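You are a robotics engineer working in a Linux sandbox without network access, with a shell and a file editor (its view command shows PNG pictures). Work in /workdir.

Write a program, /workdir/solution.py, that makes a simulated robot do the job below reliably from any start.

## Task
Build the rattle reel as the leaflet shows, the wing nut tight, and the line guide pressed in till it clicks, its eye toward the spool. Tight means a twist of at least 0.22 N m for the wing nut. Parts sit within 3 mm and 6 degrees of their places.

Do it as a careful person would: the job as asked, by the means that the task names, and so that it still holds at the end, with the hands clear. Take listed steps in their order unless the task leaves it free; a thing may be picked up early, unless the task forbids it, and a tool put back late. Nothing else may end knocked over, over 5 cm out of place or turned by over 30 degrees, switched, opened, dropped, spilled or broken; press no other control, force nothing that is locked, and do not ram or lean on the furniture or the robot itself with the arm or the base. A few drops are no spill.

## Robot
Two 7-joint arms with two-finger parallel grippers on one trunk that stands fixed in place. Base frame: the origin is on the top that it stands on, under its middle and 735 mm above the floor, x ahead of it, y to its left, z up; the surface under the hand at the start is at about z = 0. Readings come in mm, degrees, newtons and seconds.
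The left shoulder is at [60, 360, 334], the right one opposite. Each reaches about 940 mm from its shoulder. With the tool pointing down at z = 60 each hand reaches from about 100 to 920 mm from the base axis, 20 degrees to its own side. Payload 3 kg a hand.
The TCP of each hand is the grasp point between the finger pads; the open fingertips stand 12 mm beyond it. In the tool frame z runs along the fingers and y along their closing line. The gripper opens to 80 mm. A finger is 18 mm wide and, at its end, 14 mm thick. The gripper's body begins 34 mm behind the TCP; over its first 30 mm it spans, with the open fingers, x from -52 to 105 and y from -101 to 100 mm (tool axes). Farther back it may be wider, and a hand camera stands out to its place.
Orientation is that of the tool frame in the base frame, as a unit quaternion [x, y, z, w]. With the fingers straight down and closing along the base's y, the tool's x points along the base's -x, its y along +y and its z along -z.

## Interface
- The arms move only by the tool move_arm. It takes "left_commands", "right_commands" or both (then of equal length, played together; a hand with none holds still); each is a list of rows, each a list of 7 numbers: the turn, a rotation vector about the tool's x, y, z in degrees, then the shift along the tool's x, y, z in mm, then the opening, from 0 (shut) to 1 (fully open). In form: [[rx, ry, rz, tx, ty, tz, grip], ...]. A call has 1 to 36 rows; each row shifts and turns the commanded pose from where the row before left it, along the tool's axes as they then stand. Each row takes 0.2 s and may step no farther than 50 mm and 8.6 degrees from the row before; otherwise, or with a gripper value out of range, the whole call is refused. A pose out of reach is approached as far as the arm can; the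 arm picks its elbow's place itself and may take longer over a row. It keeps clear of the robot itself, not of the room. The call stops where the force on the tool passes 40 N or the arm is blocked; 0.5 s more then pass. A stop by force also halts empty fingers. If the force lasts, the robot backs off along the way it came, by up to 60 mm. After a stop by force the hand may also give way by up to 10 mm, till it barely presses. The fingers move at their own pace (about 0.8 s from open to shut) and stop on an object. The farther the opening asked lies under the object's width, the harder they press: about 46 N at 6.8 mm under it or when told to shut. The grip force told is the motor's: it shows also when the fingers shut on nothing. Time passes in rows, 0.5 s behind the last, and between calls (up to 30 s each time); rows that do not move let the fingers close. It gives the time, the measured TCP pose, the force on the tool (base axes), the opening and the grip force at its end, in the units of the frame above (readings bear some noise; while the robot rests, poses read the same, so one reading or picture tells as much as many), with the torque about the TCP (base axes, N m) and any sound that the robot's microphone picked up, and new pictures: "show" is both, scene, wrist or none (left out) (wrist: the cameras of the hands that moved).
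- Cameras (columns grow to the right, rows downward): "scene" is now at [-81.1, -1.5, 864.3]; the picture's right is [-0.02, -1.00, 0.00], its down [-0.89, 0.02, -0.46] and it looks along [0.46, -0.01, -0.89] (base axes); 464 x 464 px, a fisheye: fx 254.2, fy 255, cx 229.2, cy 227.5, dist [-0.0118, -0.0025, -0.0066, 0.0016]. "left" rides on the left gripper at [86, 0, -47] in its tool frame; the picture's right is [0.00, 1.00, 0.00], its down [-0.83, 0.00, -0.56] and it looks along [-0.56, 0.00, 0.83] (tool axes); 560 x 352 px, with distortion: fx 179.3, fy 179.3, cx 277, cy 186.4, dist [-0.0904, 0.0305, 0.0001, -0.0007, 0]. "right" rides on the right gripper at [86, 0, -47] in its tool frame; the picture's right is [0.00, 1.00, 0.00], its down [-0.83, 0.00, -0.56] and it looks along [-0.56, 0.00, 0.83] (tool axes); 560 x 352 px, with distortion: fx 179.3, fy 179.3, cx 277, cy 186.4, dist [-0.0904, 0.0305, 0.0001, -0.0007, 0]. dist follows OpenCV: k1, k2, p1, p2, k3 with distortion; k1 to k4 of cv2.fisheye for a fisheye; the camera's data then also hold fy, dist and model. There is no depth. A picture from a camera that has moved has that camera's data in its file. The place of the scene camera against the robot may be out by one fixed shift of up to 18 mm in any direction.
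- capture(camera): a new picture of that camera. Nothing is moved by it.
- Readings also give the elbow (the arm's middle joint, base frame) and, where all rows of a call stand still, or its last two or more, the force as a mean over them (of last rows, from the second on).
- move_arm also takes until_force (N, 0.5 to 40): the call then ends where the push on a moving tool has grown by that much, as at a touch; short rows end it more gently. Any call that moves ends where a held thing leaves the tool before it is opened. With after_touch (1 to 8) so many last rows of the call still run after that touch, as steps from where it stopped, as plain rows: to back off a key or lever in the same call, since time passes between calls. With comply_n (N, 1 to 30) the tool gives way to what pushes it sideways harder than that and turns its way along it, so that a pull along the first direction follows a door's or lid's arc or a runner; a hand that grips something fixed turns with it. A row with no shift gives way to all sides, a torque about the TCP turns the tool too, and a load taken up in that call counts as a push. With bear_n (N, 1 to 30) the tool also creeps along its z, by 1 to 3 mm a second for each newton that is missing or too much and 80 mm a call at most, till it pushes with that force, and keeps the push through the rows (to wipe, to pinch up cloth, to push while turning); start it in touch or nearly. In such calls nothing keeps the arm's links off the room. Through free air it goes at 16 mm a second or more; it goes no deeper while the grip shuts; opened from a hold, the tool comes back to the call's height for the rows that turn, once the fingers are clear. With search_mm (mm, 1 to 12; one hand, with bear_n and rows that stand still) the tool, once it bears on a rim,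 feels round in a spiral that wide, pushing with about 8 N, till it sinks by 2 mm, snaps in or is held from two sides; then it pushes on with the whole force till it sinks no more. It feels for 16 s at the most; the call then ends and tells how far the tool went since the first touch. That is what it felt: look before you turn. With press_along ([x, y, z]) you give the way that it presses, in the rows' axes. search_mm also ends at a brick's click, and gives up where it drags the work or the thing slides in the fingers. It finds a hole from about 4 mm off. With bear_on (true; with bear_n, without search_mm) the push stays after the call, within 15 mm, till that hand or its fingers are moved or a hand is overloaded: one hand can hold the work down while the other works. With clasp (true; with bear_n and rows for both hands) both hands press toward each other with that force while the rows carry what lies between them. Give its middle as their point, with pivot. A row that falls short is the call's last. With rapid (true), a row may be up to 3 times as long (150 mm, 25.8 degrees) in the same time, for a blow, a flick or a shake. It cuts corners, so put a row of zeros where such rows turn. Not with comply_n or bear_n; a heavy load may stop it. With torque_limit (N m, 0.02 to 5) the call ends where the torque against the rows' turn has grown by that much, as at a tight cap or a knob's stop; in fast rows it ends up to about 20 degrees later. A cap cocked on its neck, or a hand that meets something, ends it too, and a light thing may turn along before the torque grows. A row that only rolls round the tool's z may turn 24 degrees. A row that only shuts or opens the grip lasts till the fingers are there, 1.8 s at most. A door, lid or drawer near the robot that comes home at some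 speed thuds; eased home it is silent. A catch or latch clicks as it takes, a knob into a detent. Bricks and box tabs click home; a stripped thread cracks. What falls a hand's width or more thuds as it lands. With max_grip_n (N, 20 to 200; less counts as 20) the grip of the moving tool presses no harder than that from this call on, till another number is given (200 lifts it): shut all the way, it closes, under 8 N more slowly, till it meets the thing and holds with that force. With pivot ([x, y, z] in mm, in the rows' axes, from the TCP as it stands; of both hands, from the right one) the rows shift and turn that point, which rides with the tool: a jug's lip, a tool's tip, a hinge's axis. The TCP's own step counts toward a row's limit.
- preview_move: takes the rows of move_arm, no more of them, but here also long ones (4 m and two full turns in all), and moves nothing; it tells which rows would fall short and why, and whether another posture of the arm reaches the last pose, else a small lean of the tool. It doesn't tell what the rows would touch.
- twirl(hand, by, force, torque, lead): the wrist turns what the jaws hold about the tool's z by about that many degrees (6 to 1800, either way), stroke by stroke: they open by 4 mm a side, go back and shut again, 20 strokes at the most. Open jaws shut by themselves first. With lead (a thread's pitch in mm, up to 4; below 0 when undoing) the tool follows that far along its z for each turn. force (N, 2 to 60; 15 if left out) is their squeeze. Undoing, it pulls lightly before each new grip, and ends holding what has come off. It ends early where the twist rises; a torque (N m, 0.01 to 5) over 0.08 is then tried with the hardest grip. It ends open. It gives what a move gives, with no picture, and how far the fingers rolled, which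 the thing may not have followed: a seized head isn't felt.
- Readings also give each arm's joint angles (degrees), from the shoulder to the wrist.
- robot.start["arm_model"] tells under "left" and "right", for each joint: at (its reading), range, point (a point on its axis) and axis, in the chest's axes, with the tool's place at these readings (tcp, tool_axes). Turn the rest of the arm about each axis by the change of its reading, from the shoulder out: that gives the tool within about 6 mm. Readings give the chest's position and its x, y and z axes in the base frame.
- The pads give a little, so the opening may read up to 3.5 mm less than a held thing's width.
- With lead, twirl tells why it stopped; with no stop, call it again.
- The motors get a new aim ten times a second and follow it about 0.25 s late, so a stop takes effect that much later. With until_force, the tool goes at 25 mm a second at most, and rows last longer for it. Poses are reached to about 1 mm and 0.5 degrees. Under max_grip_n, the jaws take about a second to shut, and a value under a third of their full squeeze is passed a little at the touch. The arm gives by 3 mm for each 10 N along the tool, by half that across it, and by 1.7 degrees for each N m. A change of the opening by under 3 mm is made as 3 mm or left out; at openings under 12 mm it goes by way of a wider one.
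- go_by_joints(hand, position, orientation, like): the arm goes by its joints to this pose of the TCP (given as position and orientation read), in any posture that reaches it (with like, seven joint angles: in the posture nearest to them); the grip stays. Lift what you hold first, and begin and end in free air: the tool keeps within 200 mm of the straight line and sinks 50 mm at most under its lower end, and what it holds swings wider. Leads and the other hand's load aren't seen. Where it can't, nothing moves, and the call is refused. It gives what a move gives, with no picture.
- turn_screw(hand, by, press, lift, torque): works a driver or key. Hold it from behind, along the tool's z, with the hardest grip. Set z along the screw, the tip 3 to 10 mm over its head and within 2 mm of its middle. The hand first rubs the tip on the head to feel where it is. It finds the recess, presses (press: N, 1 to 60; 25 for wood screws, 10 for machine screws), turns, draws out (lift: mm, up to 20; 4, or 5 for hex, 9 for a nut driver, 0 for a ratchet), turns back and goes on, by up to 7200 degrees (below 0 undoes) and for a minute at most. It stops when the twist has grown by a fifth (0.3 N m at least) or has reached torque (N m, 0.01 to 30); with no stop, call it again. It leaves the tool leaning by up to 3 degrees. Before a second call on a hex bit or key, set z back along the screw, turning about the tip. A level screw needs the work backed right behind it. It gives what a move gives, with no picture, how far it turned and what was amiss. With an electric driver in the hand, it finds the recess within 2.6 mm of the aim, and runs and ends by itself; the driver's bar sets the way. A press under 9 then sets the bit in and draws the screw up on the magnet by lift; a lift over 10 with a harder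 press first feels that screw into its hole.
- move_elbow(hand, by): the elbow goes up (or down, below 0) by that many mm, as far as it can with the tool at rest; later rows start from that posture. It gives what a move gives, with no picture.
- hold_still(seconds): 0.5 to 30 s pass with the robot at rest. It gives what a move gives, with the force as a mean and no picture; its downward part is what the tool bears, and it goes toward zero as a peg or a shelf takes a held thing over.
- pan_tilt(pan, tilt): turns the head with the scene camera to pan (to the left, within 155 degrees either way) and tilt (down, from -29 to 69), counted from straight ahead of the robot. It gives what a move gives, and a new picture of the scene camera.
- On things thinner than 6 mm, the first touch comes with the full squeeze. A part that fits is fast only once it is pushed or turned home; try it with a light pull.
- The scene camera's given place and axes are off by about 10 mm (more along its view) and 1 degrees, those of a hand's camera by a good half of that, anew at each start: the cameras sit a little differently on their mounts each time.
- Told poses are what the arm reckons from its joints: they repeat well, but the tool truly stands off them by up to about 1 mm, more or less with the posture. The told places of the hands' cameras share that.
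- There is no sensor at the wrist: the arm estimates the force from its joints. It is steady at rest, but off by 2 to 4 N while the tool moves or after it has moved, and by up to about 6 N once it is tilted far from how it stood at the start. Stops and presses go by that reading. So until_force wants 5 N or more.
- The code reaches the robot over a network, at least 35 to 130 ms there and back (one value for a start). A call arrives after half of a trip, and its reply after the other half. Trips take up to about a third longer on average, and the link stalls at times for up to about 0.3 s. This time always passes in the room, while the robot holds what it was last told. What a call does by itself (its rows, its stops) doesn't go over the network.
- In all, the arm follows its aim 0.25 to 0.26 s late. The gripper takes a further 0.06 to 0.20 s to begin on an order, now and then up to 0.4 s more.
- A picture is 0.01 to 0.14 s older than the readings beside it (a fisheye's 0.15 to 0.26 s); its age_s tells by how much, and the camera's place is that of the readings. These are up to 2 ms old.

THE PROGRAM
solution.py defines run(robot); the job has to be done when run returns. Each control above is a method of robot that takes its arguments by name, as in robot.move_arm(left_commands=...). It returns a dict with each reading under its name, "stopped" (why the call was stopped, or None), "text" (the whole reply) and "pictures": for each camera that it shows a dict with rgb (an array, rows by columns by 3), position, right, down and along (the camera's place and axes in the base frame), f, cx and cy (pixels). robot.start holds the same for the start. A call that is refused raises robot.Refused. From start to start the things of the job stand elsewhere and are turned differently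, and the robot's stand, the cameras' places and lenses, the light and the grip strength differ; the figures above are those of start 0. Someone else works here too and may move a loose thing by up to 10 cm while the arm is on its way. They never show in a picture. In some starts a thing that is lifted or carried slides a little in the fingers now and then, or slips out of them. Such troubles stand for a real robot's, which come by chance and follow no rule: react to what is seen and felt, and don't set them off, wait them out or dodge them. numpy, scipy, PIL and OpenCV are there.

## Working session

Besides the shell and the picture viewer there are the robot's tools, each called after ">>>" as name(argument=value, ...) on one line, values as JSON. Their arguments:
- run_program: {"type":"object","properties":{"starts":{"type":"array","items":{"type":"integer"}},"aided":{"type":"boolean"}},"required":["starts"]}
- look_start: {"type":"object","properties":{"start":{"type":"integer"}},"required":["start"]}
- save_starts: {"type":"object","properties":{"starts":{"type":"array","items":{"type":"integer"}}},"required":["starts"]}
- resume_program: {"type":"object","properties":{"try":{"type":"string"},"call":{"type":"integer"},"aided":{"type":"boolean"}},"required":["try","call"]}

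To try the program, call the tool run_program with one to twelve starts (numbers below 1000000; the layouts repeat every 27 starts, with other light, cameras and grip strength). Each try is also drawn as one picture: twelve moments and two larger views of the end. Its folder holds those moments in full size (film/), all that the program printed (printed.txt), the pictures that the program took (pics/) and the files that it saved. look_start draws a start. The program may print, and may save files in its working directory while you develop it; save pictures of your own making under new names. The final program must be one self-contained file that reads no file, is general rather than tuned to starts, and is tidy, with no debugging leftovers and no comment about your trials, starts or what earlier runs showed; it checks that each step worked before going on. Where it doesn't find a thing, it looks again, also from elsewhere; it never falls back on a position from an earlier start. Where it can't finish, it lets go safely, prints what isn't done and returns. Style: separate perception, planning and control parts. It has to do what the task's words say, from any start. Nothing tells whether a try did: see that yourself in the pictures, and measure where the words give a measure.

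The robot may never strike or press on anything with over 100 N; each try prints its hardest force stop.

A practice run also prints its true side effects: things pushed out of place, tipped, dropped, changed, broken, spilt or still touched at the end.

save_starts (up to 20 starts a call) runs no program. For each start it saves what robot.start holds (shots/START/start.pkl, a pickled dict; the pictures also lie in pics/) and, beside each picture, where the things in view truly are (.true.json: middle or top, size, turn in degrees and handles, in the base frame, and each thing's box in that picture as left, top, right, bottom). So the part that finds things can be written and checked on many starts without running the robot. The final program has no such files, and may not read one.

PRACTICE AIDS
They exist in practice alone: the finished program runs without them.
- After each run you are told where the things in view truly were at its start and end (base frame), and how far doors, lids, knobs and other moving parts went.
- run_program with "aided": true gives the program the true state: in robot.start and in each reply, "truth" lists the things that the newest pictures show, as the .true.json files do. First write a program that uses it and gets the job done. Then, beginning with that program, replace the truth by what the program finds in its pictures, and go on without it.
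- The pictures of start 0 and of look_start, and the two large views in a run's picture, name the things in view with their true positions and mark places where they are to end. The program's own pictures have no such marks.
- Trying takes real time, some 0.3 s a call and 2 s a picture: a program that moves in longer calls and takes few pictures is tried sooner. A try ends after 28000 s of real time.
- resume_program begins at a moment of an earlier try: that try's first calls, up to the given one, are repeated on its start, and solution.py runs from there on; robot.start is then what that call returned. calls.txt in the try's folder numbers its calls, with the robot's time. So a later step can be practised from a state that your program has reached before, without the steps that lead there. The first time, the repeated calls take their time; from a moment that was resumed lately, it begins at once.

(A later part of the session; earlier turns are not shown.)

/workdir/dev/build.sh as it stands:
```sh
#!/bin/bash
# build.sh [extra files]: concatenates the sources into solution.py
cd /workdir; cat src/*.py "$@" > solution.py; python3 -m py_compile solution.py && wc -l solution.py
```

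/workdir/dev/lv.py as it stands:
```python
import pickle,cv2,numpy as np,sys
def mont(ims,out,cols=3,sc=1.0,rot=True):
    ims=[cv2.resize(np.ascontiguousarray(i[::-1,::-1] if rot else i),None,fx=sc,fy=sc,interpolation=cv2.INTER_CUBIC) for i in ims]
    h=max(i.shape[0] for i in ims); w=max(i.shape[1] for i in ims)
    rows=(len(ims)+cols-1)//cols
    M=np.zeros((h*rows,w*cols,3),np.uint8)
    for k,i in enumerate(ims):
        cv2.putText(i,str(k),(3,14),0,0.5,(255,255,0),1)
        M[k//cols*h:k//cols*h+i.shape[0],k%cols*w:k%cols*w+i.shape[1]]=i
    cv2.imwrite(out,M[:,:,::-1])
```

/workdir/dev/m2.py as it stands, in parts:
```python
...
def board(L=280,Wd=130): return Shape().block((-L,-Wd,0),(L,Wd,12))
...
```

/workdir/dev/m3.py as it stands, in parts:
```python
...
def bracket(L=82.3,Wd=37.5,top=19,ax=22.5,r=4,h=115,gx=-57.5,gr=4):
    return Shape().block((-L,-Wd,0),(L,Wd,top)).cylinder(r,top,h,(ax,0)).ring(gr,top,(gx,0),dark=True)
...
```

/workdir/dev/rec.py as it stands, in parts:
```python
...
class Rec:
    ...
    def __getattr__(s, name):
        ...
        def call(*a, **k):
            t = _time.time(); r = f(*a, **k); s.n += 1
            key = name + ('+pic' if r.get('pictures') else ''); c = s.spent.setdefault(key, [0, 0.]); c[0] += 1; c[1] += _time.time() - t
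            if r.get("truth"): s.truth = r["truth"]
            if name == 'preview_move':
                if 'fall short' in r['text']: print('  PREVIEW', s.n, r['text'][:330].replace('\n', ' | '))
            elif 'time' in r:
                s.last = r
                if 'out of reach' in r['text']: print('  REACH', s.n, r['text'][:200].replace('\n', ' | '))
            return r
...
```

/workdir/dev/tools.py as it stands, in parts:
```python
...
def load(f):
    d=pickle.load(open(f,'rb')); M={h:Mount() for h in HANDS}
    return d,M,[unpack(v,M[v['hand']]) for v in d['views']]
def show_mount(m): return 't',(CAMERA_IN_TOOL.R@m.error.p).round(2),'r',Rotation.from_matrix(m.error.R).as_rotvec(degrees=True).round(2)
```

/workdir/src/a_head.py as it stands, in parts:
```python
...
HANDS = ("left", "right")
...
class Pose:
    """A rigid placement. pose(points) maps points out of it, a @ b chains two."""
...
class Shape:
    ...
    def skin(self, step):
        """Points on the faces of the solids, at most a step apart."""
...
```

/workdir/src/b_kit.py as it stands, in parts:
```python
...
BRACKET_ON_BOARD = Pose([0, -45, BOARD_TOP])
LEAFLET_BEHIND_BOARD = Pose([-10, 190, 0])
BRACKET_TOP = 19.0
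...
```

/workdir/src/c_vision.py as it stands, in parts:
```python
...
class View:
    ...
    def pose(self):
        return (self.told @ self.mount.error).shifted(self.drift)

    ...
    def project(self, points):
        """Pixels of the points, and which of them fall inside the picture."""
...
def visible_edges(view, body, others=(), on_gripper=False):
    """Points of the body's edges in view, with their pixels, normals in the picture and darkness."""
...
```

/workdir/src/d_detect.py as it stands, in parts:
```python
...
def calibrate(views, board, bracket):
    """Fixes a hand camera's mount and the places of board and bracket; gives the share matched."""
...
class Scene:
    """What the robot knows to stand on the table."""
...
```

View /workdir/pics/m.png

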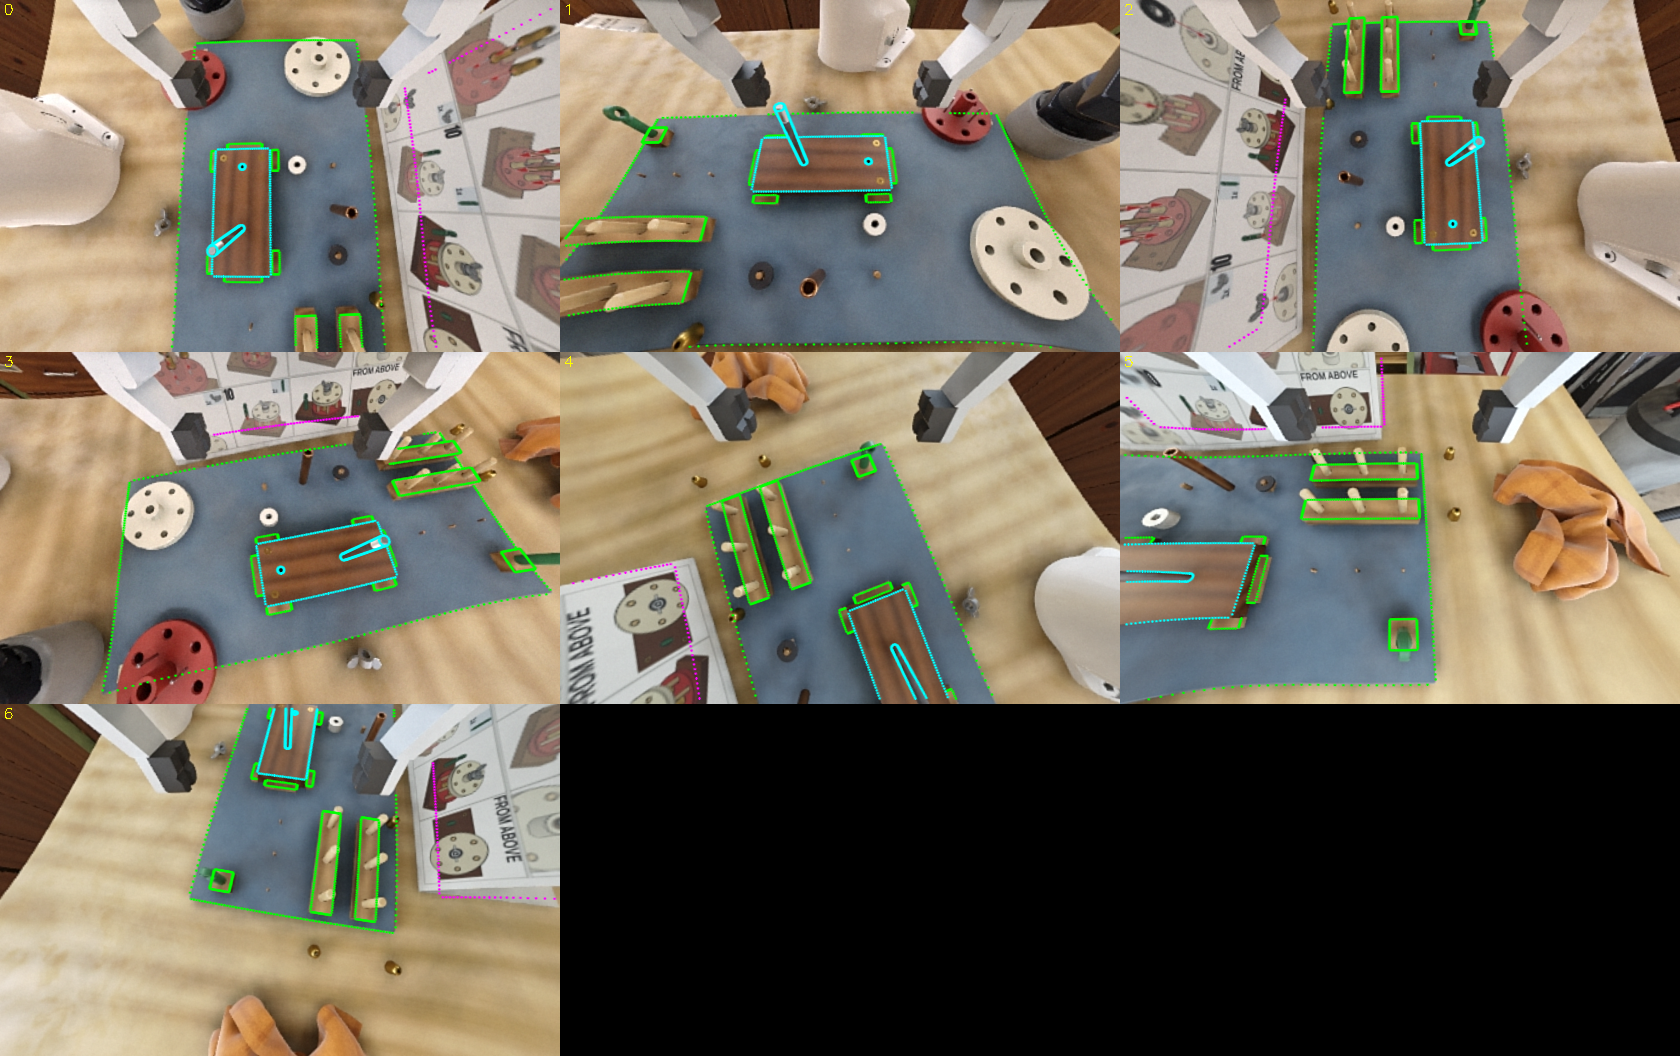

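```bash
cd /workdir; sed -i 's/LEAFLET_BEHIND_BOARD = Pose(\[-10, 190, 0\])/LEAFLET_BEHIND_BOARD = Pose([-5, 168, 0])/' src/b_kit.py; sed -i "s/r\['text'\]\[:330\]/r['text'][:130]/" dev/rec.py; dev/build.sh dev/rec.py dev/x_data.py
```

```text
1019 solution.py
```

>>> run_program(starts=[0,2,3,7,8,9,12,21,23,24], aided=true)

```text
start 0: the program ran to its end; ended at 111 s after 74 calls; force stops 0; side effects: none; picture: runs/010_start0/film.png
truly, at the start (base frame, mm): spool bushing middle [377.0, -111.0, 47.0], turned -45.0 degrees; red spool half middle [176.0, -250.0, 31.0], turned -33.0 degrees; cream spool half middle [238.0, 26.0, 24.0], turned -45.0 degrees; reel bell middle [479.0, -337.0, 21.0], turned 136.0 degrees; reel bell middle [469.0, -466.0, 9.0], turned -80.0 degrees; reel bell middle [635.0, -277.0, 9.0], turned -77.0 degrees; spool rung middle [451.0, -249.0, 42.0], turned -45.0 degrees; spool rung middle [487.0, -284.0, 42.0], turned -45.0 degrees; spool rung middle [522.0, -320.0, 42.0], turned -45.0 degrees; spool rung middle [490.0, -210.0, 42.0], turned -45.0 degrees; spool rung middle [525.0, -245.0, 42.0], turned -45.0 degrees; spool rung middle [561.0, -281.0, 42.0], turned -45.0 degrees; drag washer middle [419.0, -153.0, 22.0], turned -45.0 degrees; wing nut middle [497.0, -428.0, 10.0], turned 123.0 degrees; line guide middle [430.0, -411.0, 49.0], turned -45.0 degrees; reel leaflet middle [503.0, 30.0, 133.0], turned -47.0 degrees
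truly, at the end (base frame, mm): spool spacer middle [93.0, -107.0, 18.0], turned 54.0 degrees; red spool half middle [176.0, -250.0, 31.0], turned -33.0 degrees; cream spool half middle [238.0, 26.0, 24.0], turned -45.0 degrees; reel bracket middle [288.0, -199.0, 70.0], turned -45.0 degrees; reel parts board middle [320.0, -168.0, 18.0], turned -45.0 degrees; pump work board middle [-1.0, -107.0, -282.0], turned -45.0 degrees; reel leaflet middle [503.0, 30.0, 133.0], turned -47.0 degrees
survey done 46.5 {'move_arm': (11, 22), 'preview_move': (9, 2), 'move_arm+pic': (7, 8)}
  REACH 55 time: 86.5 | left_position: [178.2, -242.6, 135.9] | left_orientation: [0.128, 0.968, 0.031, -0.213] | left_wrist_force: [-1.3, 2.9, 2.1] | left_wrist_torque: [-0.31, -0.04, -0.01] | left_width: 80.0 | left_grasp
  PREVIEW 59 left hand would fall short: row 6, 7, 8, 9, 10, 11, 12 (row 6: the arm would meet the robot's body; short by 0.0 mm and 8.0 degree
done 110.5 {'move_arm': (27, 48), 'preview_move': (26, 5), 'move_arm+pic': (21, 22)}

start 2: the program ran to its end; ended at 98 s after 90 calls; force stops 0; side effects: none; picture: runs/010_start2/film.png
truly, at the start (base frame, mm): spool spacer middle [180.0, -211.0, 18.0], turned 25.0 degrees; spool bushing middle [377.0, -111.0, 47.0], turned -45.0 degrees; red spool half middle [98.0, -134.0, 34.0], turned -145.0 degrees; cream spool half middle [181.0, 23.0, 24.0], turned -179.0 degrees; reel bell middle [447.0, -351.0, 21.0], turned -158.0 degrees; reel bell middle [278.0, -351.0, 7.0], turned -29.0 degrees; reel bell middle [487.0, -441.0, 9.0], turned -96.0 degrees; spool rung middle [451.0, -249.0, 42.0], turned -45.0 degrees; spool rung middle [487.0, -284.0, 42.0], turned -45.0 degrees; spool rung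 middle [522.0, -320.0, 42.0], turned -45.0 degrees; spool rung middle [490.0, -210.0, 42.0], turned -45.0 degrees; spool rung middle [525.0, -245.0, 42.0], turned -45.0 degrees; spool rung middle [561.0, -281.0, 42.0], turned -45.0 degrees; drag washer middle [419.0, -153.0, 22.0], turned -45.0 degrees; wing nut middle [598.0, -257.0, 22.0], turned -41.0 degrees; line guide middle [430.0, -411.0, 49.0], turned -45.0 degrees
truly, at the end (base frame, mm): spool spacer middle [180.0, -211.0, 18.0], turned 25.0 degrees; spool bushing middle [377.0, -111.0, 47.0], turned -45.0 degrees; red spool half middle [98.0, -134.0, 34.0], turned -145.0 degrees; cream spool half middle [181.0, 23.0, 24.0], turned -179.0 degrees; reel bell middle [278.0, -351.0, 7.0], turned -29.0 degrees; drag washer middle [419.0, -153.0, 22.0], turned -45.0 degrees; reel bracket middle [288.0, -199.0, 70.0], turned -45.0 degrees; reel parts board middle [320.0, -168.0, 18.0], turned -45.0 degrees; reel leaflet middle [530.0, 1.0, 133.0], turned -47.0 degrees
 12, 13, 14, 15, 16 (row 12: joint 4 at its end (1 is at the shoulder); short by 29.0 mm and 14.0 
  PREVIEW 56 right hand would fall short: row 13, 14, 15, 16 (row 13: joint 4 at its end (1 is at the shoulder); short by 7.0 mm and 3.0 degree
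  PREVIEW 57 right hand would fall short: row 14, 15, 16 (row 14: joint 4 at its end (1 is at the shoulder); short by 36.0 mm and 16.0 degrees;
no view reel bell [ 278. -351.    7.] [0.51153468 0.68660726 0.72206076] None
  PREVIEW 58 right hand would fall short: row 9, 10, 11, 12 (row 9: joint 4 at its end (1 is at the shoulder); short by 13.0 mm and 10.0 degree
  PREVIEW 59 right hand would fall short: row 9, 10, 11, 12 (row 9: joint 4 at its end (1 is at the shoulder); short by 21.0 mm and 7.0 degrees
  PREVIEW 60 right hand would fall short: row 10, 11, 12 (row 10: joint 4 at its end (1 is at the shoulder); short by 12.0 mm and 4.0 degrees; 
  PREVIEW 61 right hand would fall short: row 10, 11, 12 (row 10: joint 4 at its end (1 is at the shoulder); short by 8.0 mm and 2.0 degrees; a
  PREVIEW 62 right hand would fall short: row 8, 9, 10, 11 (row 8: the arm would meet the robot's body; short by 7.0 mm and 5.0 degrees; anothe
  PREVIEW 63 right hand would fall short: row 8, 9, 10, 11 (row 8: joint 4 at its end (1 is at the shoulder); short by 9.0 mm and 3.0 degrees; 
  PREVIEW 64 right hand would fall short: row 9, 10, 11 (row 9: joint 4 at its end (1 is at the shoulder); short by 5.0 mm and 1.0 degrees; ano
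  PREVIEW 65 right hand would fall short: row 10, 11 (row 10: joint 4 at its end (1 is at the shoulder); short by 52.0 mm and 14.0 degrees; ano
  PREVIEW 66 right hand would fall short: row 11, 12, 13, 14, 15, 16 (row 11: joint 4 at its end (1 is at the shoulder); short by 4.0 mm and 4.
  PREVIEW 67 right hand would fall short: row 12, 13, 14, 15, 16 (row 12: joint 4 at its end (1 is at the shoulder); short by 29.0 mm and 14.0 
  PREVIEW 68 right hand would fall short: row 13, 14, 15, 16 (row 13: joint 4 at its end (1 is at the shoulder); short by 7.0 mm and 3.0 degree
  PREVIEW 69 right hand would fall short: row 14, 15, 16 (row 14: joint 4 at its end (1 is at the shoulder); short by 36.0 mm and 16.0 degrees;
no view reel bell [ 278. -351.    7.] [0.51153468 0.68660726 0.72206076] None
  PREVIEW 75 left hand would fall short: row 4, 5, 6, 7, 8, 9, 10, 11, 12 (row 4: the arm would meet the robot's body; short by 1.0 mm and 8.0 
done 97.7 {'move_arm': (24, 42), 'preview_move': (47, 10), 'move_arm+pic': (19, 20)}

start 3: the program ran to its end; ended at 107 s after 77 calls; force stops 0; side effects: none; picture: runs/010_start3/film.png
truly, at the start (base frame, mm): spool spacer middle [327.0, -105.0, 18.0], turned 92.0 degrees; spool bushing middle [377.0, -111.0, 47.0], turned -45.0 degrees; red spool half middle [144.0, -69.0, 34.0], turned -45.0 degrees; cream spool half middle [251.0, 12.0, 24.0], turned 63.0 degrees; reel bell middle [345.0, -359.0, 21.0], turned 97.0 degrees; reel bell middle [593.0, -319.0, 7.0], turned -118.0 degrees; reel bell middle [393.0, -189.0, 21.0], turned -91.0 degrees; spool rung middle [451.0, -249.0, 42.0], turned -45.0 degrees; spool rung middle [487.0, -284.0, 42.0], turned -45.0 degrees; spool rung middle [522.0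, -320.0, 42.0], turned -45.0 degrees; spool rung middle [490.0, -210.0, 42.0], turned -45.0 degrees; spool rung middle [525.0, -245.0, 42.0], turned -45.0 degrees; spool rung middle [561.0, -281.0, 42.0], turned -45.0 degrees; drag washer middle [419.0, -153.0, 22.0], turned -45.0 degrees; wing nut middle [153.0, -182.0, 22.0], turned 100.0 degrees; line guide middle [430.0, -411.0, 49.0], turned -45.0 degrees
truly, at the end (base frame, mm): spool spacer middle [327.0, -105.0, 18.0], turned 92.0 degrees; spool bushing middle [377.0, -111.0, 47.0], turned -45.0 degrees; red spool half middle [144.0, -69.0, 34.0], turned -45.0 degrees; cream spool half middle [251.0, 12.0, 24.0], turned 63.0 degrees; reel bell middle [393.0, -189.0, 21.0], turned -91.0 degrees; drag washer middle [419.0, -153.0, 22.0], turned -45.0 degrees; wing nut middle [153.0, -182.0, 22.0], turned 100.0 degrees; reel bracket middle [288.0, -199.0, 70.0], turned -45.0 degrees; reel parts board middle [320.0, -168.0, 18.0], turned -45.0 degrees; reel leaflet middle [512.0, 18.0, 133.0], turned -43.0 degrees; pump work board middle [-1.0, -107.0, -282.0], turned -45.0 degrees
survey done 46.2 {'move_arm': (11, 21), 'preview_move': (9, 2), 'move_arm+pic': (7, 7)}
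  PREVIEW 40 right hand would fall short: row 3, 4, 5, 6, 7, 8, 9, 10, 11, 12, 13, 14 (row 3: the arm would meet the robot's body; short by 16.
  PREVIEW 41 right hand would fall short: row 10, 11, 12, 13, 14, 15, 16, 17 (row 10: the arm would meet the robot's body; short by 29.0 mm and
  PREVIEW 56 left hand would fall short: row 8 (row 8: the arm would meet the robot's body; short by 3.0 mm and 1.0 degrees; no clear posture r
  PREVIEW 57 left hand would fall short: row 9, 10 (row 9: the arm would meet the robot's body; short by 4.0 mm and 0.0 degrees; no clear postu
  PREVIEW 58 left hand would fall short: row 9, 10 (row 9: the arm would meet the robot's body; short by 9.0 mm and 1.0 degrees; no clear postu
  PREVIEW 59 left hand would fall short: row 17 (row 17: the arm would meet the robot's body; short by 5.0 mm and 0.0 degrees; no clear posture
done 107.2 {'move_arm': (26, 47), 'preview_move': (30, 6), 'move_arm+pic': (21, 22)}

start 7: the program ran to its end; ended at 110 s after 76 calls; force stops 0; side effects: none; picture: runs/010_start7/film.png
truly, at the start (base frame, mm): spool spacer middle [449.0, -107.0, 18.0], turned 44.0 degrees; spool bushing middle [377.0, -111.0, 47.0], turned -45.0 degrees; red spool half middle [224.0, -312.0, 30.0], turned -63.0 degrees; cream spool half middle [193.0, -2.0, 24.0], turned -71.0 degrees; reel bell middle [157.0, -233.0, 9.0], turned -77.0 degrees; reel bell middle [345.0, -447.0, 7.0], turned -78.0 degrees; reel bell middle [405.0, -242.0, 21.0], turned -53.0 degrees; spool rung middle [451.0, -249.0, 42.0], turned -45.0 degrees; spool rung middle [487.0, -284.0, 42.0], turned -45.0 degrees; spool rung middle [522.0, -320.0, 42.0], turned -45.0 degrees; spool rung middle [490.0, -210.0, 42.0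], turned -45.0 degrees; spool rung middle [525.0, -245.0, 42.0], turned -45.0 degrees; spool rung middle [561.0, -281.0, 42.0], turned -45.0 degrees; drag washer middle [419.0, -153.0, 22.0], turned -45.0 degrees; wing nut middle [410.0, -304.0, 22.0], turned 91.0 degrees; line guide middle [430.0, -411.0, 49.0], turned -45.0 degrees
truly, at the end (base frame, mm): spool spacer middle [449.0, -107.0, 18.0], turned 44.0 degrees; spool bushing middle [377.0, -111.0, 47.0], turned -45.0 degrees; red spool half middle [224.0, -312.0, 30.0], turned -63.0 degrees; cream spool half middle [193.0, -2.0, 24.0], turned -71.0 degrees; reel bell middle [157.0, -233.0, 9.0], turned -77.0 degrees; reel bell middle [352.0, -307.0, 21.0], turned -43.0 degrees; spool rung middle [490.0, -210.0, 42.0], turned -45.0 degrees; spool rung middle [525.0, -245.0, 42.0], turned -45.0 degrees; drag washer middle [419.0, -153.0, 22.0], turned -45.0 degrees; reel bracket middle [288.0, -199.0, 70.0], turned -45.0 degrees; reel parts board middle [320.0, -168.0, 18.0], turned -45.0 degrees; reel leaflet middle [500.0, 13.0, 133.0], turned -45.0 degrees
survey done 45.3 {'move_arm': (11, 21), 'preview_move': (9, 2), 'move_arm+pic': (7, 8)}
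  PREVIEW 63 left hand would fall short: row 2, 3, 4, 5, 6, 7, 8, 9, 10, 11, 12, 13 (row 2: the arm would meet the robot's body; short by 5.0 m
  PREVIEW 64 left hand would fall short: row 12, 13 (row 12: the arm would meet the robot's body; short by 19.0 mm and 4.0 degrees; no clear po
  PREVIEW 65 left hand would fall short: row 9, 10, 11 (row 9: the arm would meet the robot's body; short by 9.0 mm and 1.0 degrees; no clear p
  PREVIEW 66 left hand would fall short: row 13, 14 (row 13: the arm would meet the robot's body; short by 4.0 mm and 0.0 degrees; no clear pos
  PREVIEW 67 left hand would fall short: row 2, 3, 4, 5, 6, 7, 8, 9, 10, 11, 12, 13, 14 (row 2: the arm would meet the robot's body; short by 4
done 110.2 {'move_arm': (26, 49), 'preview_move': (29, 5), 'move_arm+pic': (21, 24)}

start 8: the program ran to its end; ended at 109 s after 72 calls; force stops 0; side effects: none; picture: runs/010_start8/film.png
truly, at the start (base frame, mm): spool spacer middle [298.0, -104.0, 18.0], turned 158.0 degrees; spool bushing middle [377.0, -111.0, 47.0], turned -45.0 degrees; red spool half middle [84.0, -117.0, 34.0], turned -75.0 degrees; cream spool half middle [210.0, 36.0, 24.0], turned -173.0 degrees; reel bell middle [499.0, -160.0, 21.0], turned -64.0 degrees; reel bell middle [651.0, -296.0, 9.0], turned -45.0 degrees; reel bell middle [573.0, -366.0, 9.0], turned -25.0 degrees; spool rung middle [451.0, -249.0, 42.0], turned -45.0 degrees; spool rung middle [487.0, -284.0, 42.0], turned -45.0 degrees; spool rung middle [522.0, -320.0, 42.0], turned -45.0 degrees; spool rung middle [490.0, -210.0, 42.0], turned -45.0 degrees; spool rung middle [525.0, -245.0, 42.0], turned -45.0 degrees; spool rung middle [561.0, -281.0, 42.0], turned -45.0 degrees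; drag washer middle [419.0, -153.0, 22.0], turned -45.0 degrees; wing nut middle [215.0, -301.0, 7.0], turned 122.0 degrees; line guide middle [430.0, -411.0, 49.0], turned -45.0 degrees
truly, at the end (base frame, mm): spool spacer middle [298.0, -104.0, 18.0], turned 158.0 degrees; spool bushing middle [377.0, -111.0, 47.0], turned -45.0 degrees; red spool half middle [84.0, -117.0, 34.0], turned -75.0 degrees; cream spool half middle [210.0, 36.0, 24.0], turned -173.0 degrees; spool rung middle [451.0, -249.0, 42.0], turned -45.0 degrees; spool rung middle [490.0, -210.0, 42.0], turned -45.0 degrees; drag washer middle [419.0, -153.0, 22.0], turned -45.0 degrees; wing nut middle [215.0, -301.0, 7.0], turned 122.0 degrees; reel bracket middle [288.0, -199.0, 70.0], turned -45.0 degrees; reel parts board middle [320.0, -168.0, 18.0], turned -45.0 degrees; reel leaflet middle [509.0, 19.0, 133.0], turned -42.0 degrees
survey done 46.0 {'move_arm': (11, 21), 'preview_move': (9, 2), 'move_arm+pic': (7, 7)}
  PREVIEW 48 left hand would fall short: row 9, 10 (row 9: the arm would meet the robot's body; short by 3.0 mm and 0.0 degrees; no clear postu
done 108.8 {'move_arm': (26, 48), 'preview_move': (25, 5), 'move_arm+pic': (21, 22)}

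start 9: the program ran to its end; ended at 105 s after 99 calls; force stops 0; side effects: none; picture: runs/010_start9/film.png
truly, at the start (base frame, mm): spool spacer middle [294.0, -387.0, 6.0], turned 127.0 degrees; spool bushing middle [377.0, -111.0, 47.0], turned -45.0 degrees; red spool half middle [125.0, -203.0, 30.0], turned -31.0 degrees; cream spool half middle [240.0, -7.0, 24.0], turned 134.0 degrees; reel bell middle [609.0, -371.0, 9.0], turned 37.0 degrees; reel bell middle [376.0, -475.0, 9.0], turned 100.0 degrees; reel bell middle [599.0, -268.0, 21.0], turned -101.0 degrees; spool rung middle [451.0, -249.0, 42.0], turned -45.0 degrees; spool rung middle [487.0, -284.0, 42.0], turned -45.0 degrees; spool rung middle [522.0, -320.0, 42.0], turned -45.0 degrees; spool rung middle [490.0, -210.0, 42.0], turned -45.0 degrees; spool rung middle [525.0, -245.0, 42.0], turned -45.0 degrees; spool rung middle [561.0, -281.0, 42.0], turned -45.0 degrees; drag washer middle [419.0, -153.0, 22.0], turned -45.0 degrees; wing nut middle [250.0, -364.0, 10.0], turned -41.0 degrees; line guide middle [430.0, -411.0, 49.0], turned -45.0 degrees
truly, at the end (base frame, mm): spool spacer middle [294.0, -387.0, 6.0], turned 127.0 degrees; spool bushing middle [377.0, -111.0, 47.0], turned -45.0 degrees; red spool half middle [125.0, -203.0, 30.0], turned -31.0 degrees; cream spool half middle [240.0, -7.0, 24.0], turned 134.0 degrees; reel bell middle [609.0, -371.0, 9.0], turned 37.0 degrees; reel bell middle [599.0, -268.0, 21.0], turned -101.0 degrees; spool rung middle [451.0, -249.0, 42.0], turned -45.0 degrees; spool rung middle [487.0, -284.0, 42.0], turned -45.0 degrees; spool rung middle [522.0, -320.0, 42.0], turned -45.0 degrees; spool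 rung middle [490.0, -210.0, 42.0], turned -45.0 degrees; spool rung middle [525.0, -245.0, 42.0], turned -45.0 degrees; spool rung middle [561.0, -281.0, 42.0], turned -45.0 degrees; drag washer middle [419.0, -153.0, 22.0], turned -45.0 degrees; wing nut middle [250.0, -364.0, 10.0], turned -41.0 degrees; line guide middle [430.0, -411.0, 49.0], turned -45.0 degrees; reel bracket middle [288.0, -199.0, 70.0], turned -45.0 degrees
, 14, 15 (row 13: joint 4 at its end (1 is at the shoulder); short by 11.0 mm and 5.0 degrees; 
  PREVIEW 68 right hand would fall short: row 13, 14, 15 (row 13: joint 4 at its end (1 is at the shoulder); short by 4.0 mm and 2.0 degrees; a
no view spool spacer [ 294. -387.    6.] [0.53665308 0.66449876 0.66801907] None
  PREVIEW 72 right hand would fall short: row 12, 13, 14 (row 12: the arm would meet the robot's body; short by 3.0 mm and 10.0 degrees; anothe
  PREVIEW 73 right hand would fall short: row 12, 13, 14 (row 12: the arm would meet the robot's body; short by 24.0 mm and 9.0 degrees; anothe
  PREVIEW 74 right hand would fall short: row 13, 14 (row 13: joint 4, 7 at its end (1 is at the shoulder); short by 9.0 mm and 3.0 degrees; an
  PREVIEW 75 right hand would fall short: row 13, 14 (row 13: joint 4, 7 at its end (1 is at the shoulder); short by 9.0 mm and 3.0 degrees; an
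  PREVIEW 76 right hand would fall short: row 12, 13, 14, 15 (row 12: the arm would meet the robot's body; short by 3.0 mm and 11.0 degrees; an
  PREVIEW 77 right hand would fall short: row 13, 14, 15 (row 13: the arm would meet the robot's body; short by 10.0 mm and 4.0 degrees; anothe
  PREVIEW 78 right hand would fall short: row 14, 15 (row 14: joint 4, 7 at its end (1 is at the shoulder); short by 19.0 mm and 7.0 degrees; a
  PREVIEW 79 right hand would fall short: row 14, 15 (row 14: the arm would meet the robot's body; short by 29.0 mm and 10.0 degrees; another p
  PREVIEW 80 right hand would fall short: row 10, 11, 12, 13, 14, 15, 16 (row 10: the arm would meet the robot's body; short by 0.0 mm and 6.0 
  PREVIEW 81 right hand would fall short: row 14, 15, 16 (row 14: joint 4, 7 at its end (1 is at the shoulder); short by 11.0 mm and 4.0 degree
  PREVIEW 82 right hand would fall short: row 15, 16 (row 15: the arm would meet the robot's body; short by 33.0 mm and 14.0 degrees; another p
  PREVIEW 83 right hand would fall short: row 15, 16 (row 15: the arm would meet the robot's body; short by 29.0 mm and 11.0 degrees; another p
no view wing nut [ 250. -364.   10.] [2.14156956 2.22882321 2.37684834] None
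  PREVIEW 84 right hand would fall short: row 2, 3, 4, 5, 6, 7, 8, 9, 10 (row 2: the arm would meet the robot's body; short by 13.0 mm and 3.0 
  PREVIEW 85 right hand would fall short: row 9, 10, 11, 12, 13, 14, 15, 16 (row 9: the arm would meet the robot's body; short by 51.0 mm and 4
done 105.0 {'move_arm': (24, 43), 'preview_move': (56, 13), 'move_arm+pic': (19, 20)}

start 12: the program ran to its end; ended at 126 s after 79 calls; force stops 0; side effects: none; picture: runs/010_start12/film.png
truly, at the start (base frame, mm): spool spacer middle [414.0, -279.0, 18.0], turned -161.0 degrees; spool bushing middle [377.0, -111.0, 47.0], turned -45.0 degrees; red spool half middle [91.0, -116.0, 34.0], turned 53.0 degrees; cream spool half middle [215.0, -308.0, 19.0], turned -101.0 degrees; reel bell middle [373.0, -179.0, 21.0], turned -130.0 degrees; reel bell middle [466.0, -142.0, 21.0], turned 137.0 degrees; reel bell middle [320.0, -341.0, 21.0], turned 33.0 degrees; spool rung middle [451.0, -249.0, 42.0], turned -45.0 degrees; spool rung middle [487.0, -284.0, 42.0], turned -45.0 degrees; spool rung middle [522.0, -320.0, 42.0], turned -45.0 degrees; spool rung middle [490.0, -210.0, 42.0], turned -45.0 degrees; spool rung middle [525.0, -245.0, 42.0], turned -45.0 degrees; spool rung middle [561.0, -281.0, 42.0], turned -45.0 degrees; drag washer middle [419.0, -153.0, 22.0], turned -45.0 degrees; wing nut middle [645.0, -257.0, 10.0], turned 50.0 degrees; line guide middle [430.0, -411.0, 49.0], turned -45.0 degrees
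truly, at the end (base frame, mm): spool spacer middle [414.0, -279.0, 18.0], turned -161.0 degrees; spool bushing middle [377.0, -111.0, 47.0], turned -45.0 degrees; red spool half middle [91.0, -116.0, 34.0], turned 53.0 degrees; cream spool half middle [215.0, -308.0, 19.0], turned -101.0 degrees; reel bell middle [373.0, -179.0, 21.0], turned -130.0 degrees; reel bell middle [466.0, -142.0, 21.0], turned 137.0 degrees; spool rung middle [451.0, -249.0, 42.0], turned -45.0 degrees; spool rung middle [487.0, -284.0, 42.0], turned -45.0 degrees; spool rung middle [522.0, -320.0, 42.0], turned -45.0 degrees; spool rung middle [490.0, -210.0, 42.0], turned -45.0 degrees; spool rung middle [525.0, -245.0, 42.0], turned -45.0 degrees; spool rung middle [561.0, -281.0, 42.0], turned -45.0 degrees; drag washer middle [419.0, -153.0, 22.0], turned -45.0 degrees; wing nut middle [645.0, -257.0, 10.0], turned 50.0 degrees; reel bracket middle [288.0, -199.0, 70.0], turned -45.0 degrees; reel parts board middle [320.0, -168.0, 18.0], turned -45.0 degrees
survey done 46.4 {'move_arm': (11, 22), 'preview_move': (9, 2), 'move_arm+pic': (7, 8)}
  PREVIEW 44 right hand would fall short: row 6, 7, 8, 9, 10 (row 6: joint 2, 4 at its end (1 is at the shoulder); short by 43.0 mm and 6.0 deg
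  PREVIEW 45 right hand would fall short: row 6, 7, 8, 9, 10, 11, 12, 13, 14, 15, 16 (row 6: the arm would meet the robot's body; short by 66.0
  PREVIEW 52 right hand would fall short: row 2, 3, 4, 5, 6, 7, 8, 9, 10, 11, 12, 13, 14 (row 2: the arm would meet the robot's body; short by 
  PREVIEW 53 right hand would fall short: row 10, 11, 12, 13, 14, 15, 16, 17 (row 10: the arm would meet the robot's body; short by 30.0 mm and
done 126.0 {'move_arm': (28, 58), 'preview_move': (30, 7), 'move_arm+pic': (21, 23)}

start 21: the program ran to its end; ended at 117 s after 92 calls; force stops 0; side effects: none; picture: runs/010_start21/film.png
truly, at the start (base frame, mm): spool spacer middle [221.0, -260.0, 18.0], turned 43.0 degrees; spool bushing middle [377.0, -111.0, 47.0], turned -45.0 degrees; red spool half middle [144.0, -69.0, 34.0], turned -45.0 degrees; cream spool half middle [238.0, 26.0, 24.0], turned -45.0 degrees; reel bell middle [162.0, -261.0, 9.0], turned -127.0 degrees; reel bell middle [576.0, -249.0, 21.0], turned -111.0 degrees; reel bell middle [252.0, -356.0, 7.0], turned -64.0 degrees; spool rung middle [451.0, -249.0, 42.0], turned -45.0 degrees; spool rung middle [487.0, -284.0, 42.0], turned -45.0 degrees; spool rung middle [522.0, -320.0, 42.0], turned -45.0 degrees; spool rung middle [490.0, -210.0, 42.0], turned -45.0 degrees; spool rung middle [525.0, -245.0, 42.0], turned -45.0 degrees; spool rung middle [561.0, -281.0, 42.0], turned -45.0 degrees; drag washer middle [419.0, -153.0, 22.0], turned -45.0 degrees; wing nut middle [354.0, -303.0, 22.0], turned -50.0 degrees; line guide middle [430.0, -411.0, 49.0], turned -45.0 degrees
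truly, at the end (base frame, mm): spool spacer middle [221.0, -260.0, 18.0], turned 43.0 degrees; spool bushing middle [377.0, -111.0, 47.0], turned -45.0 degrees; red spool half middle [144.0, -69.0, 34.0], turned -45.0 degrees; cream spool half middle [238.0, 26.0, 24.0], turned -45.0 degrees; reel bell middle [576.0, -249.0, 21.0], turned -111.0 degrees; reel bell middle [252.0, -356.0, 7.0], turned -64.0 degrees; spool rung middle [451.0, -249.0, 42.0], turned -45.0 degrees; spool rung middle [490.0, -210.0, 42.0], turned -45.0 degrees; drag washer middle [419.0, -153.0, 22.0], turned -45.0 degrees; wing nut middle [354.0, -303.0, 22.0], turned -50.0 degrees; reel parts board middle [320.0, -168.0, 18.0], turned -45.0 degrees; reel bracket middle [288.0, -199.0, 70.0], turned -45.0 degrees; reel leaflet middle [523.0, 13.0, 133.0], turned -43.0 degrees
 28.0 mm and 11.0 degrees; anoth
  PREVIEW 51 right hand would fall short: row 13, 14 (row 13: joint 4, 7 at its end (1 is at the shoulder); short by 6.0 mm and 2.0 degrees; an
  PREVIEW 52 right hand would fall short: row 13, 14 (row 13: joint 4, 7 at its end (1 is at the shoulder); short by 6.0 mm and 2.0 degrees; an
  PREVIEW 53 right hand would fall short: row 13, 14, 15 (row 13: joint 4, 7 at its end (1 is at the shoulder); short by 2.0 mm and 5.0 degrees
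  PREVIEW 54 right hand would fall short: row 13, 14, 15 (row 13: joint 4, 7 at its end (1 is at the shoulder); short by 6.0 mm and 2.0 degrees
  PREVIEW 55 right hand would fall short: row 13, 14, 15 (row 13: the arm would meet the robot's body; short by 10.0 mm and 4.0 degrees; anothe
  PREVIEW 56 right hand would fall short: row 14, 15 (row 14: joint 4, 7 at its end (1 is at the shoulder); short by 17.0 mm and 6.0 degrees; a
  PREVIEW 57 right hand would fall short: row 12, 13, 14, 15, 16 (row 12: the arm would meet the robot's body; short by 3.0 mm and 16.0 degrees
  PREVIEW 58 right hand would fall short: row 14, 15, 16 (row 14: joint 4, 7 at its end (1 is at the shoulder); short by 25.0 mm and 10.0 degre
  PREVIEW 59 right hand would fall short: row 14, 15, 16 (row 14: the arm would meet the robot's body; short by 18.0 mm and 8.0 degrees; anothe
  PREVIEW 60 right hand would fall short: row 14, 15, 16 (row 14: the arm would meet the robot's body; short by 10.0 mm and 4.0 degrees; anothe
no view reel bell [ 252. -356.    7.] [2.10653539 2.18228987 2.31507263] None
  PREVIEW 61 right hand would fall short: row 2, 3, 4, 5, 6, 7, 8, 9, 10 (row 2: the arm would meet the robot's body; short by 9.0 mm and 2.0 d
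  PREVIEW 62 right hand would fall short: row 9, 10, 11, 12, 13, 14, 15, 16 (row 9: the arm would meet the robot's body; short by 47.0 mm and 3
  PREVIEW 74 left hand would fall short: row 11 (row 11: the arm would meet the robot's body; short by 0.0 mm and 4.0 degrees; no clear posture
  PREVIEW 75 left hand would fall short: row 12, 13 (row 12: the arm would meet the robot's body; short by 4.0 mm and 1.0 degrees; no clear pos
  PREVIEW 76 left hand would fall short: row 10, 11 (row 10: the arm would meet the robot's body; short by 4.0 mm and 0.0 degrees; no clear pos
  PREVIEW 77 left hand would fall short: row 13, 14 (row 13: the arm would meet the robot's body; short by 5.0 mm and 0.0 degrees; no clear pos
done 116.8 {'move_arm': (27, 52), 'preview_move': (45, 9), 'move_arm+pic': (20, 20)}

start 23: the program ran to its end; ended at 108 s after 71 calls; force stops 0; side effects: none; picture: runs/010_start23/film.png
truly, at the start (base frame, mm): spool spacer middle [386.0, -335.0, 18.0], turned 121.0 degrees; spool bushing middle [377.0, -111.0, 47.0], turned -45.0 degrees; red spool half middle [222.0, -291.0, 31.0], turned -129.0 degrees; cream spool half middle [238.0, 26.0, 24.0], turned -45.0 degrees; reel bell middle [454.0, -187.0, 21.0], turned -29.0 degrees; reel bell middle [373.0, -178.0, 21.0], turned 53.0 degrees; reel bell middle [494.0, -334.0, 21.0], turned 146.0 degrees; spool rung middle [451.0, -249.0, 42.0], turned -45.0 degrees; spool rung middle [487.0, -284.0, 42.0], turned -45.0 degrees; spool rung middle [522.0, -320.0, 42.0], turned -45.0 degrees; spool rung middle [490.0, -210.0, 42.0], turned -45.0 degrees; spool rung middle [525.0, -245.0, 42.0], turned -45.0 degrees; spool rung middle [561.0, -281.0, 42.0], turned -45.0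 degrees; drag washer middle [419.0, -153.0, 22.0], turned -45.0 degrees; wing nut middle [577.0, -328.0, 13.0], turned 108.0 degrees; line guide middle [430.0, -411.0, 49.0], turned -45.0 degrees
truly, at the end (base frame, mm): spool spacer middle [386.0, -335.0, 18.0], turned 121.0 degrees; spool bushing middle [377.0, -111.0, 47.0], turned -45.0 degrees; red spool half middle [222.0, -291.0, 31.0], turned -129.0 degrees; cream spool half middle [238.0, 26.0, 24.0], turned -45.0 degrees; reel bell middle [373.0, -178.0, 21.0], turned 53.0 degrees; reel bell middle [494.0, -334.0, 21.0], turned 146.0 degrees; spool rung middle [451.0, -249.0, 42.0], turned -45.0 degrees; spool rung middle [487.0, -284.0, 42.0], turned -45.0 degrees; spool rung middle [490.0, -210.0, 42.0], turned -45.0 degrees; wing nut middle [577.0, -328.0, 13.0], turned 108.0 degrees; line guide middle [430.0, -411.0, 49.0], turned -45.0 degrees; reel parts board middle [320.0, -168.0, 18.0], turned -45.0 degrees; reel bracket middle [288.0, -199.0, 70.0], turned -45.0 degrees; reel leaflet middle [498.0, 27.0, 133.0], turned -43.0 degrees
survey done 46.5 {'move_arm': (11, 22), 'preview_move': (9, 2), 'move_arm+pic': (7, 7)}
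done 108.2 {'move_arm': (26, 48), 'preview_move': (24, 5), 'move_arm+pic': (21, 22)}

start 24: the program ran to its end; ended at 105 s after 71 calls; force stops 0; side effects: none; picture: runs/010_start24/film.png
truly, at the start (base frame, mm): spool spacer middle [600.0, -394.0, 6.0], turned -94.0 degrees; spool bushing middle [377.0, -111.0, 47.0], turned -45.0 degrees; red spool half middle [130.0, -124.0, 34.0], turned -69.0 degrees; cream spool half middle [220.0, 46.0, 24.0], turned 58.0 degrees; reel bell middle [393.0, -464.0, 7.0], turned -158.0 degrees; reel bell middle [240.0, -265.0, 21.0], turned -116.0 degrees; reel bell middle [374.0, -279.0, 21.0], turned 59.0 degrees; spool rung middle [451.0, -249.0, 42.0], turned -45.0 degrees; spool rung middle [487.0, -284.0, 42.0], turned -45.0 degrees; spool rung middle [522.0, -320.0, 42.0], turned -45.0 degrees; spool rung middle [490.0, -210.0, 42.0], turned -45.0 degrees; spool rung middle [525.0, -245.0, 42.0], turned -45.0 degrees; spool rung middle [561.0, -281.0, 42.0], turned -45.0 degrees; drag washer middle [419.0, -153.0, 22.0], turned -45.0 degrees; wing nut middle [484.0, -464.0, 10.0], turned -1.0 degrees; line guide middle [430.0, -411.0, 49.0], turned -45.0 degrees
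truly, at the end (base frame, mm): spool bushing middle [377.0, -111.0, 47.0], turned -45.0 degrees; red spool half middle [130.0, -124.0, 34.0], turned -69.0 degrees; cream spool half middle [220.0, 46.0, 24.0], turned 58.0 degrees; reel bell middle [240.0, -265.0, 21.0], turned -116.0 degrees; reel bell middle [374.0, -279.0, 21.0], turned 59.0 degrees; spool rung middle [451.0, -249.0, 42.0], turned -45.0 degrees; spool rung middle [490.0, -210.0, 42.0], turned -45.0 degrees; reel parts board middle [320.0, -168.0, 18.0], turned -45.0 degrees; reel bracket middle [288.0, -199.0, 70.0], turned -45.0 degrees; reel leaflet middle [510.0, 18.0, 133.0], turned -46.0 degrees
survey done 47.3 {'move_arm': (11, 22), 'preview_move': (9, 2), 'move_arm+pic': (7, 8)}
done 105.2 {'move_arm': (26, 46), 'preview_move': (24, 5), 'move_arm+pic': (21, 23)}
```

```bash
cd /workdir/dev; cat > t_cal.py <<'E'
from tools import *
import time
ALL={}
for f in sorted(glob.glob('/workdir/runs/010_start*/data.pkl')):
    s=int(f.split('start')[1].split('/')[0]); d,M,V=load(f)
    sc=Scene(Pose(*d['board']))
    for h in HANDS:
        vs=[v for v in V if v.meta['hand']==h and v.meta['kind']=='survey']
        sh=calibrate(vs,sc.board,sc.bracket)
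        print(s,h[0],'%.2f'%sh,*show_mount(M[h]),sc.board.pose.p,'%.2f'%sc.board.pose.yaw,sc.bracket.pose.p,'%.2f'%sc.bracket.pose.yaw,'%.2f'%np.abs([v.drift for v in vs]).max())
    ALL[s]=({h:(M[h].error.p,M[h].error.R) for h in HANDS},[v.drift for v in V],(sc.board.pose.p,sc.board.pose.R),(sc.bracket.pose.p,sc.bracket.pose.R))
pickle.dump(ALL,open('cal.pkl','wb'))
E
cat >> tools.py <<'E'
def cal(s):
    d,M,V=load(f'/workdir/runs/010_start{s}/data.pkl'); c=pickle.load(open('/workdir/dev/cal.pkl','rb'))[s]
    for h in HANDS: M[h].error=Pose(*c[0][h])
    for v,dr in zip(V,c[1]): v.drift=dr
    sc=Scene(Pose(*c[2])); sc.bracket.pose=Pose(*c[3]); return d,sc,V
STARTS=[0,2,3,7,8,9,12,21,23,24]
def crop(v,c,r,size=260):
    px=v.project(np.array([c],float))[0][0]; rr=r*179/np.linalg.norm(v.eye-c)*1.1
    m=np.array([[size/2/rr,0,size/2-px[0]*size/2/rr],[0,size/2/rr,size/2-px[1]*size/2/rr]])
    return cv2.warpAffine(v.rgb,m,(size,size),flags=cv2.INTER_CUBIC),m
def cropover(v,body,r,size=260,others=(),c=None):
    im,m=crop(v,body.pose([0,0,body.shape.skin(50)[:,2].max()/2]) if c is None else c,r,size)
    for q in visible_edges(v,body,others)[1]@m[:,:2].T+m[:,2]: cv2.circle(im,(int(q[0]*16),int(q[1]*16)),12,(0,255,0),-1,cv2.LINE_AA,4)
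    return im
E
python3 t_cal.py; cat > t.py <<'E'
from tools import *
ims=[]
for s in STARTS:
    d,sc,V=cal(s)
    for v in V:
        t=v.meta.get('thing')
        if t and (t['name']=='reel bell' and t['tilt']>20 or t['name']=='wing nut'): ims.append(crop(v,t['centre'],18 if 'bell' in t['name'] else 30,230)[0])
mont(ims,'/workdir/pics/m.png',7,1)
E
python3 t.py
```

```text
0 l 0.71 t [ 2.82 -2.53 -4.61] r [-0.43  0.35 -0.28] [ 320.27 -167.92   -0.01] -44.90 [ 288.16 -199.3    12.6 ] -44.81 0.37
0 r 0.80 t [ 3.46  2.55 -4.85] r [-0.32  0.29 -0.27] [ 319.67 -167.96    1.03] -44.86 [ 287.85 -199.87   13.36] -44.74 0.30
12 l 0.78 t [ 1.46  6.   -9.33] r [0.06 0.25 0.58] [ 320.42 -167.64    0.4 ] -45.10 [ 288.09 -199.23   13.  ] -45.14 0.41
12 r 0.69 t [  2.32   4.07 -16.21] r [-0.17  0.18 -0.04] [ 320.15 -167.25    1.58] -44.99 [ 288.93 -199.37   14.2 ] -45.07 0.28
2 l 0.72 t [ 5.13 -7.94 -2.1 ] r [-0.43 -0.23 -0.32] [ 320.79 -167.33    0.8 ] -44.85 [ 288.67 -198.86   13.28] -44.87 0.65
2 r 0.69 t [ 3.88 -0.14  0.09] r [0.18 0.17 0.25] [ 321.62 -166.55    1.23] -45.33 [ 290.04 -198.5    13.85] -45.43 0.32
21 l 0.73 t [-0.   -0.58 -0.31] r [ 0.07 -0.05  0.13] [ 320.11 -167.26    0.17] -45.03 [ 287.8  -199.05   12.49] -44.95 0.43
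21 r 0.75 t [-1.18  5.88 -2.67] r [-0.9  -0.01 -0.42] [ 320.12 -166.81    1.25] -45.08 [ 288.63 -199.01   14.45] -45.10 0.21
23 l 0.67 t [-2.36 -6.46  4.89] r [-0.36  0.13 -0.16] [ 319.9  -167.79    0.4 ] -44.90 [ 287.64 -199.29   13.34] -44.97 0.30
23 r 0.74 t [-3.95  2.72 -3.7 ] r [-0.39  0.16  0.34] [ 319.6  -166.93    0.99] -45.08 [ 288.19 -199.32   14.2 ] -45.00 0.23
24 l 0.75 t [-1.83 -5.72  0.96] r [0.41 0.39 0.3 ] [ 320.19 -166.58    0.38] -44.90 [ 288.4  -198.3    12.84] -44.86 0.52
24 r 0.84 t [ 1.18  0.65 -5.22] r [0.27 0.36 0.24] [ 319.51 -166.85    1.13] -44.99 [ 287.93 -198.88   14.1 ] -44.99 0.28
3 l 0.74 t [  5.08   1.91 -13.03] r [-0.45  0.2  -0.24] [ 320.1  -167.51    0.33] -45.11 [ 287.85 -199.13   12.64] -45.09 0.42
3 r 0.78 t [ 4.27  1.97 -6.07] r [-0.11  0.09 -0.03] [ 320.06 -167.55    1.02] -45.02 [ 288.25 -199.69   13.62] -44.95 0.26
7 l 0.75 t [ 2.87  2.51 -6.11] r [-0.25  0.59  0.08] [ 320.99 -167.46    0.46] -45.06 [ 288.55 -199.08   12.96] -45.02 0.34
7 r 0.78 t [ 0.1   9.75 -2.97] r [0.53 0.55 0.14] [ 320.34 -167.5     0.92] -45.07 [ 288.68 -199.18   13.17] -45.13 0.28
8 l 0.75 t [-2.42 -0.98 -0.01] r [-0.58  0.17 -0.11] [ 320.48 -167.79    0.41] -44.98 [ 288.27 -199.38   12.72] -44.90 0.35
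8 r 0.79 t [-3.98 -5.05  9.97] r [ 0.24  0.04 -0.78] [ 319.56 -167.9     0.93] -44.92 [ 287.68 -199.79   12.97] -45.01 0.41
9 l 0.59 t [-2.16 -3.88 -4.67] r [-0.53  0.42 -0.08] [ 320.07 -166.92    0.17] -44.89 [ 287.89 -198.62   12.95] -45.07 0.47
9 r 0.86 t [ 6.17  0.53 -7.41] r [-0.7   0.1  -0.09] [ 320.12 -167.6     1.06] -44.89 [ 288.21 -199.1    13.18] -45.00 0.32
```

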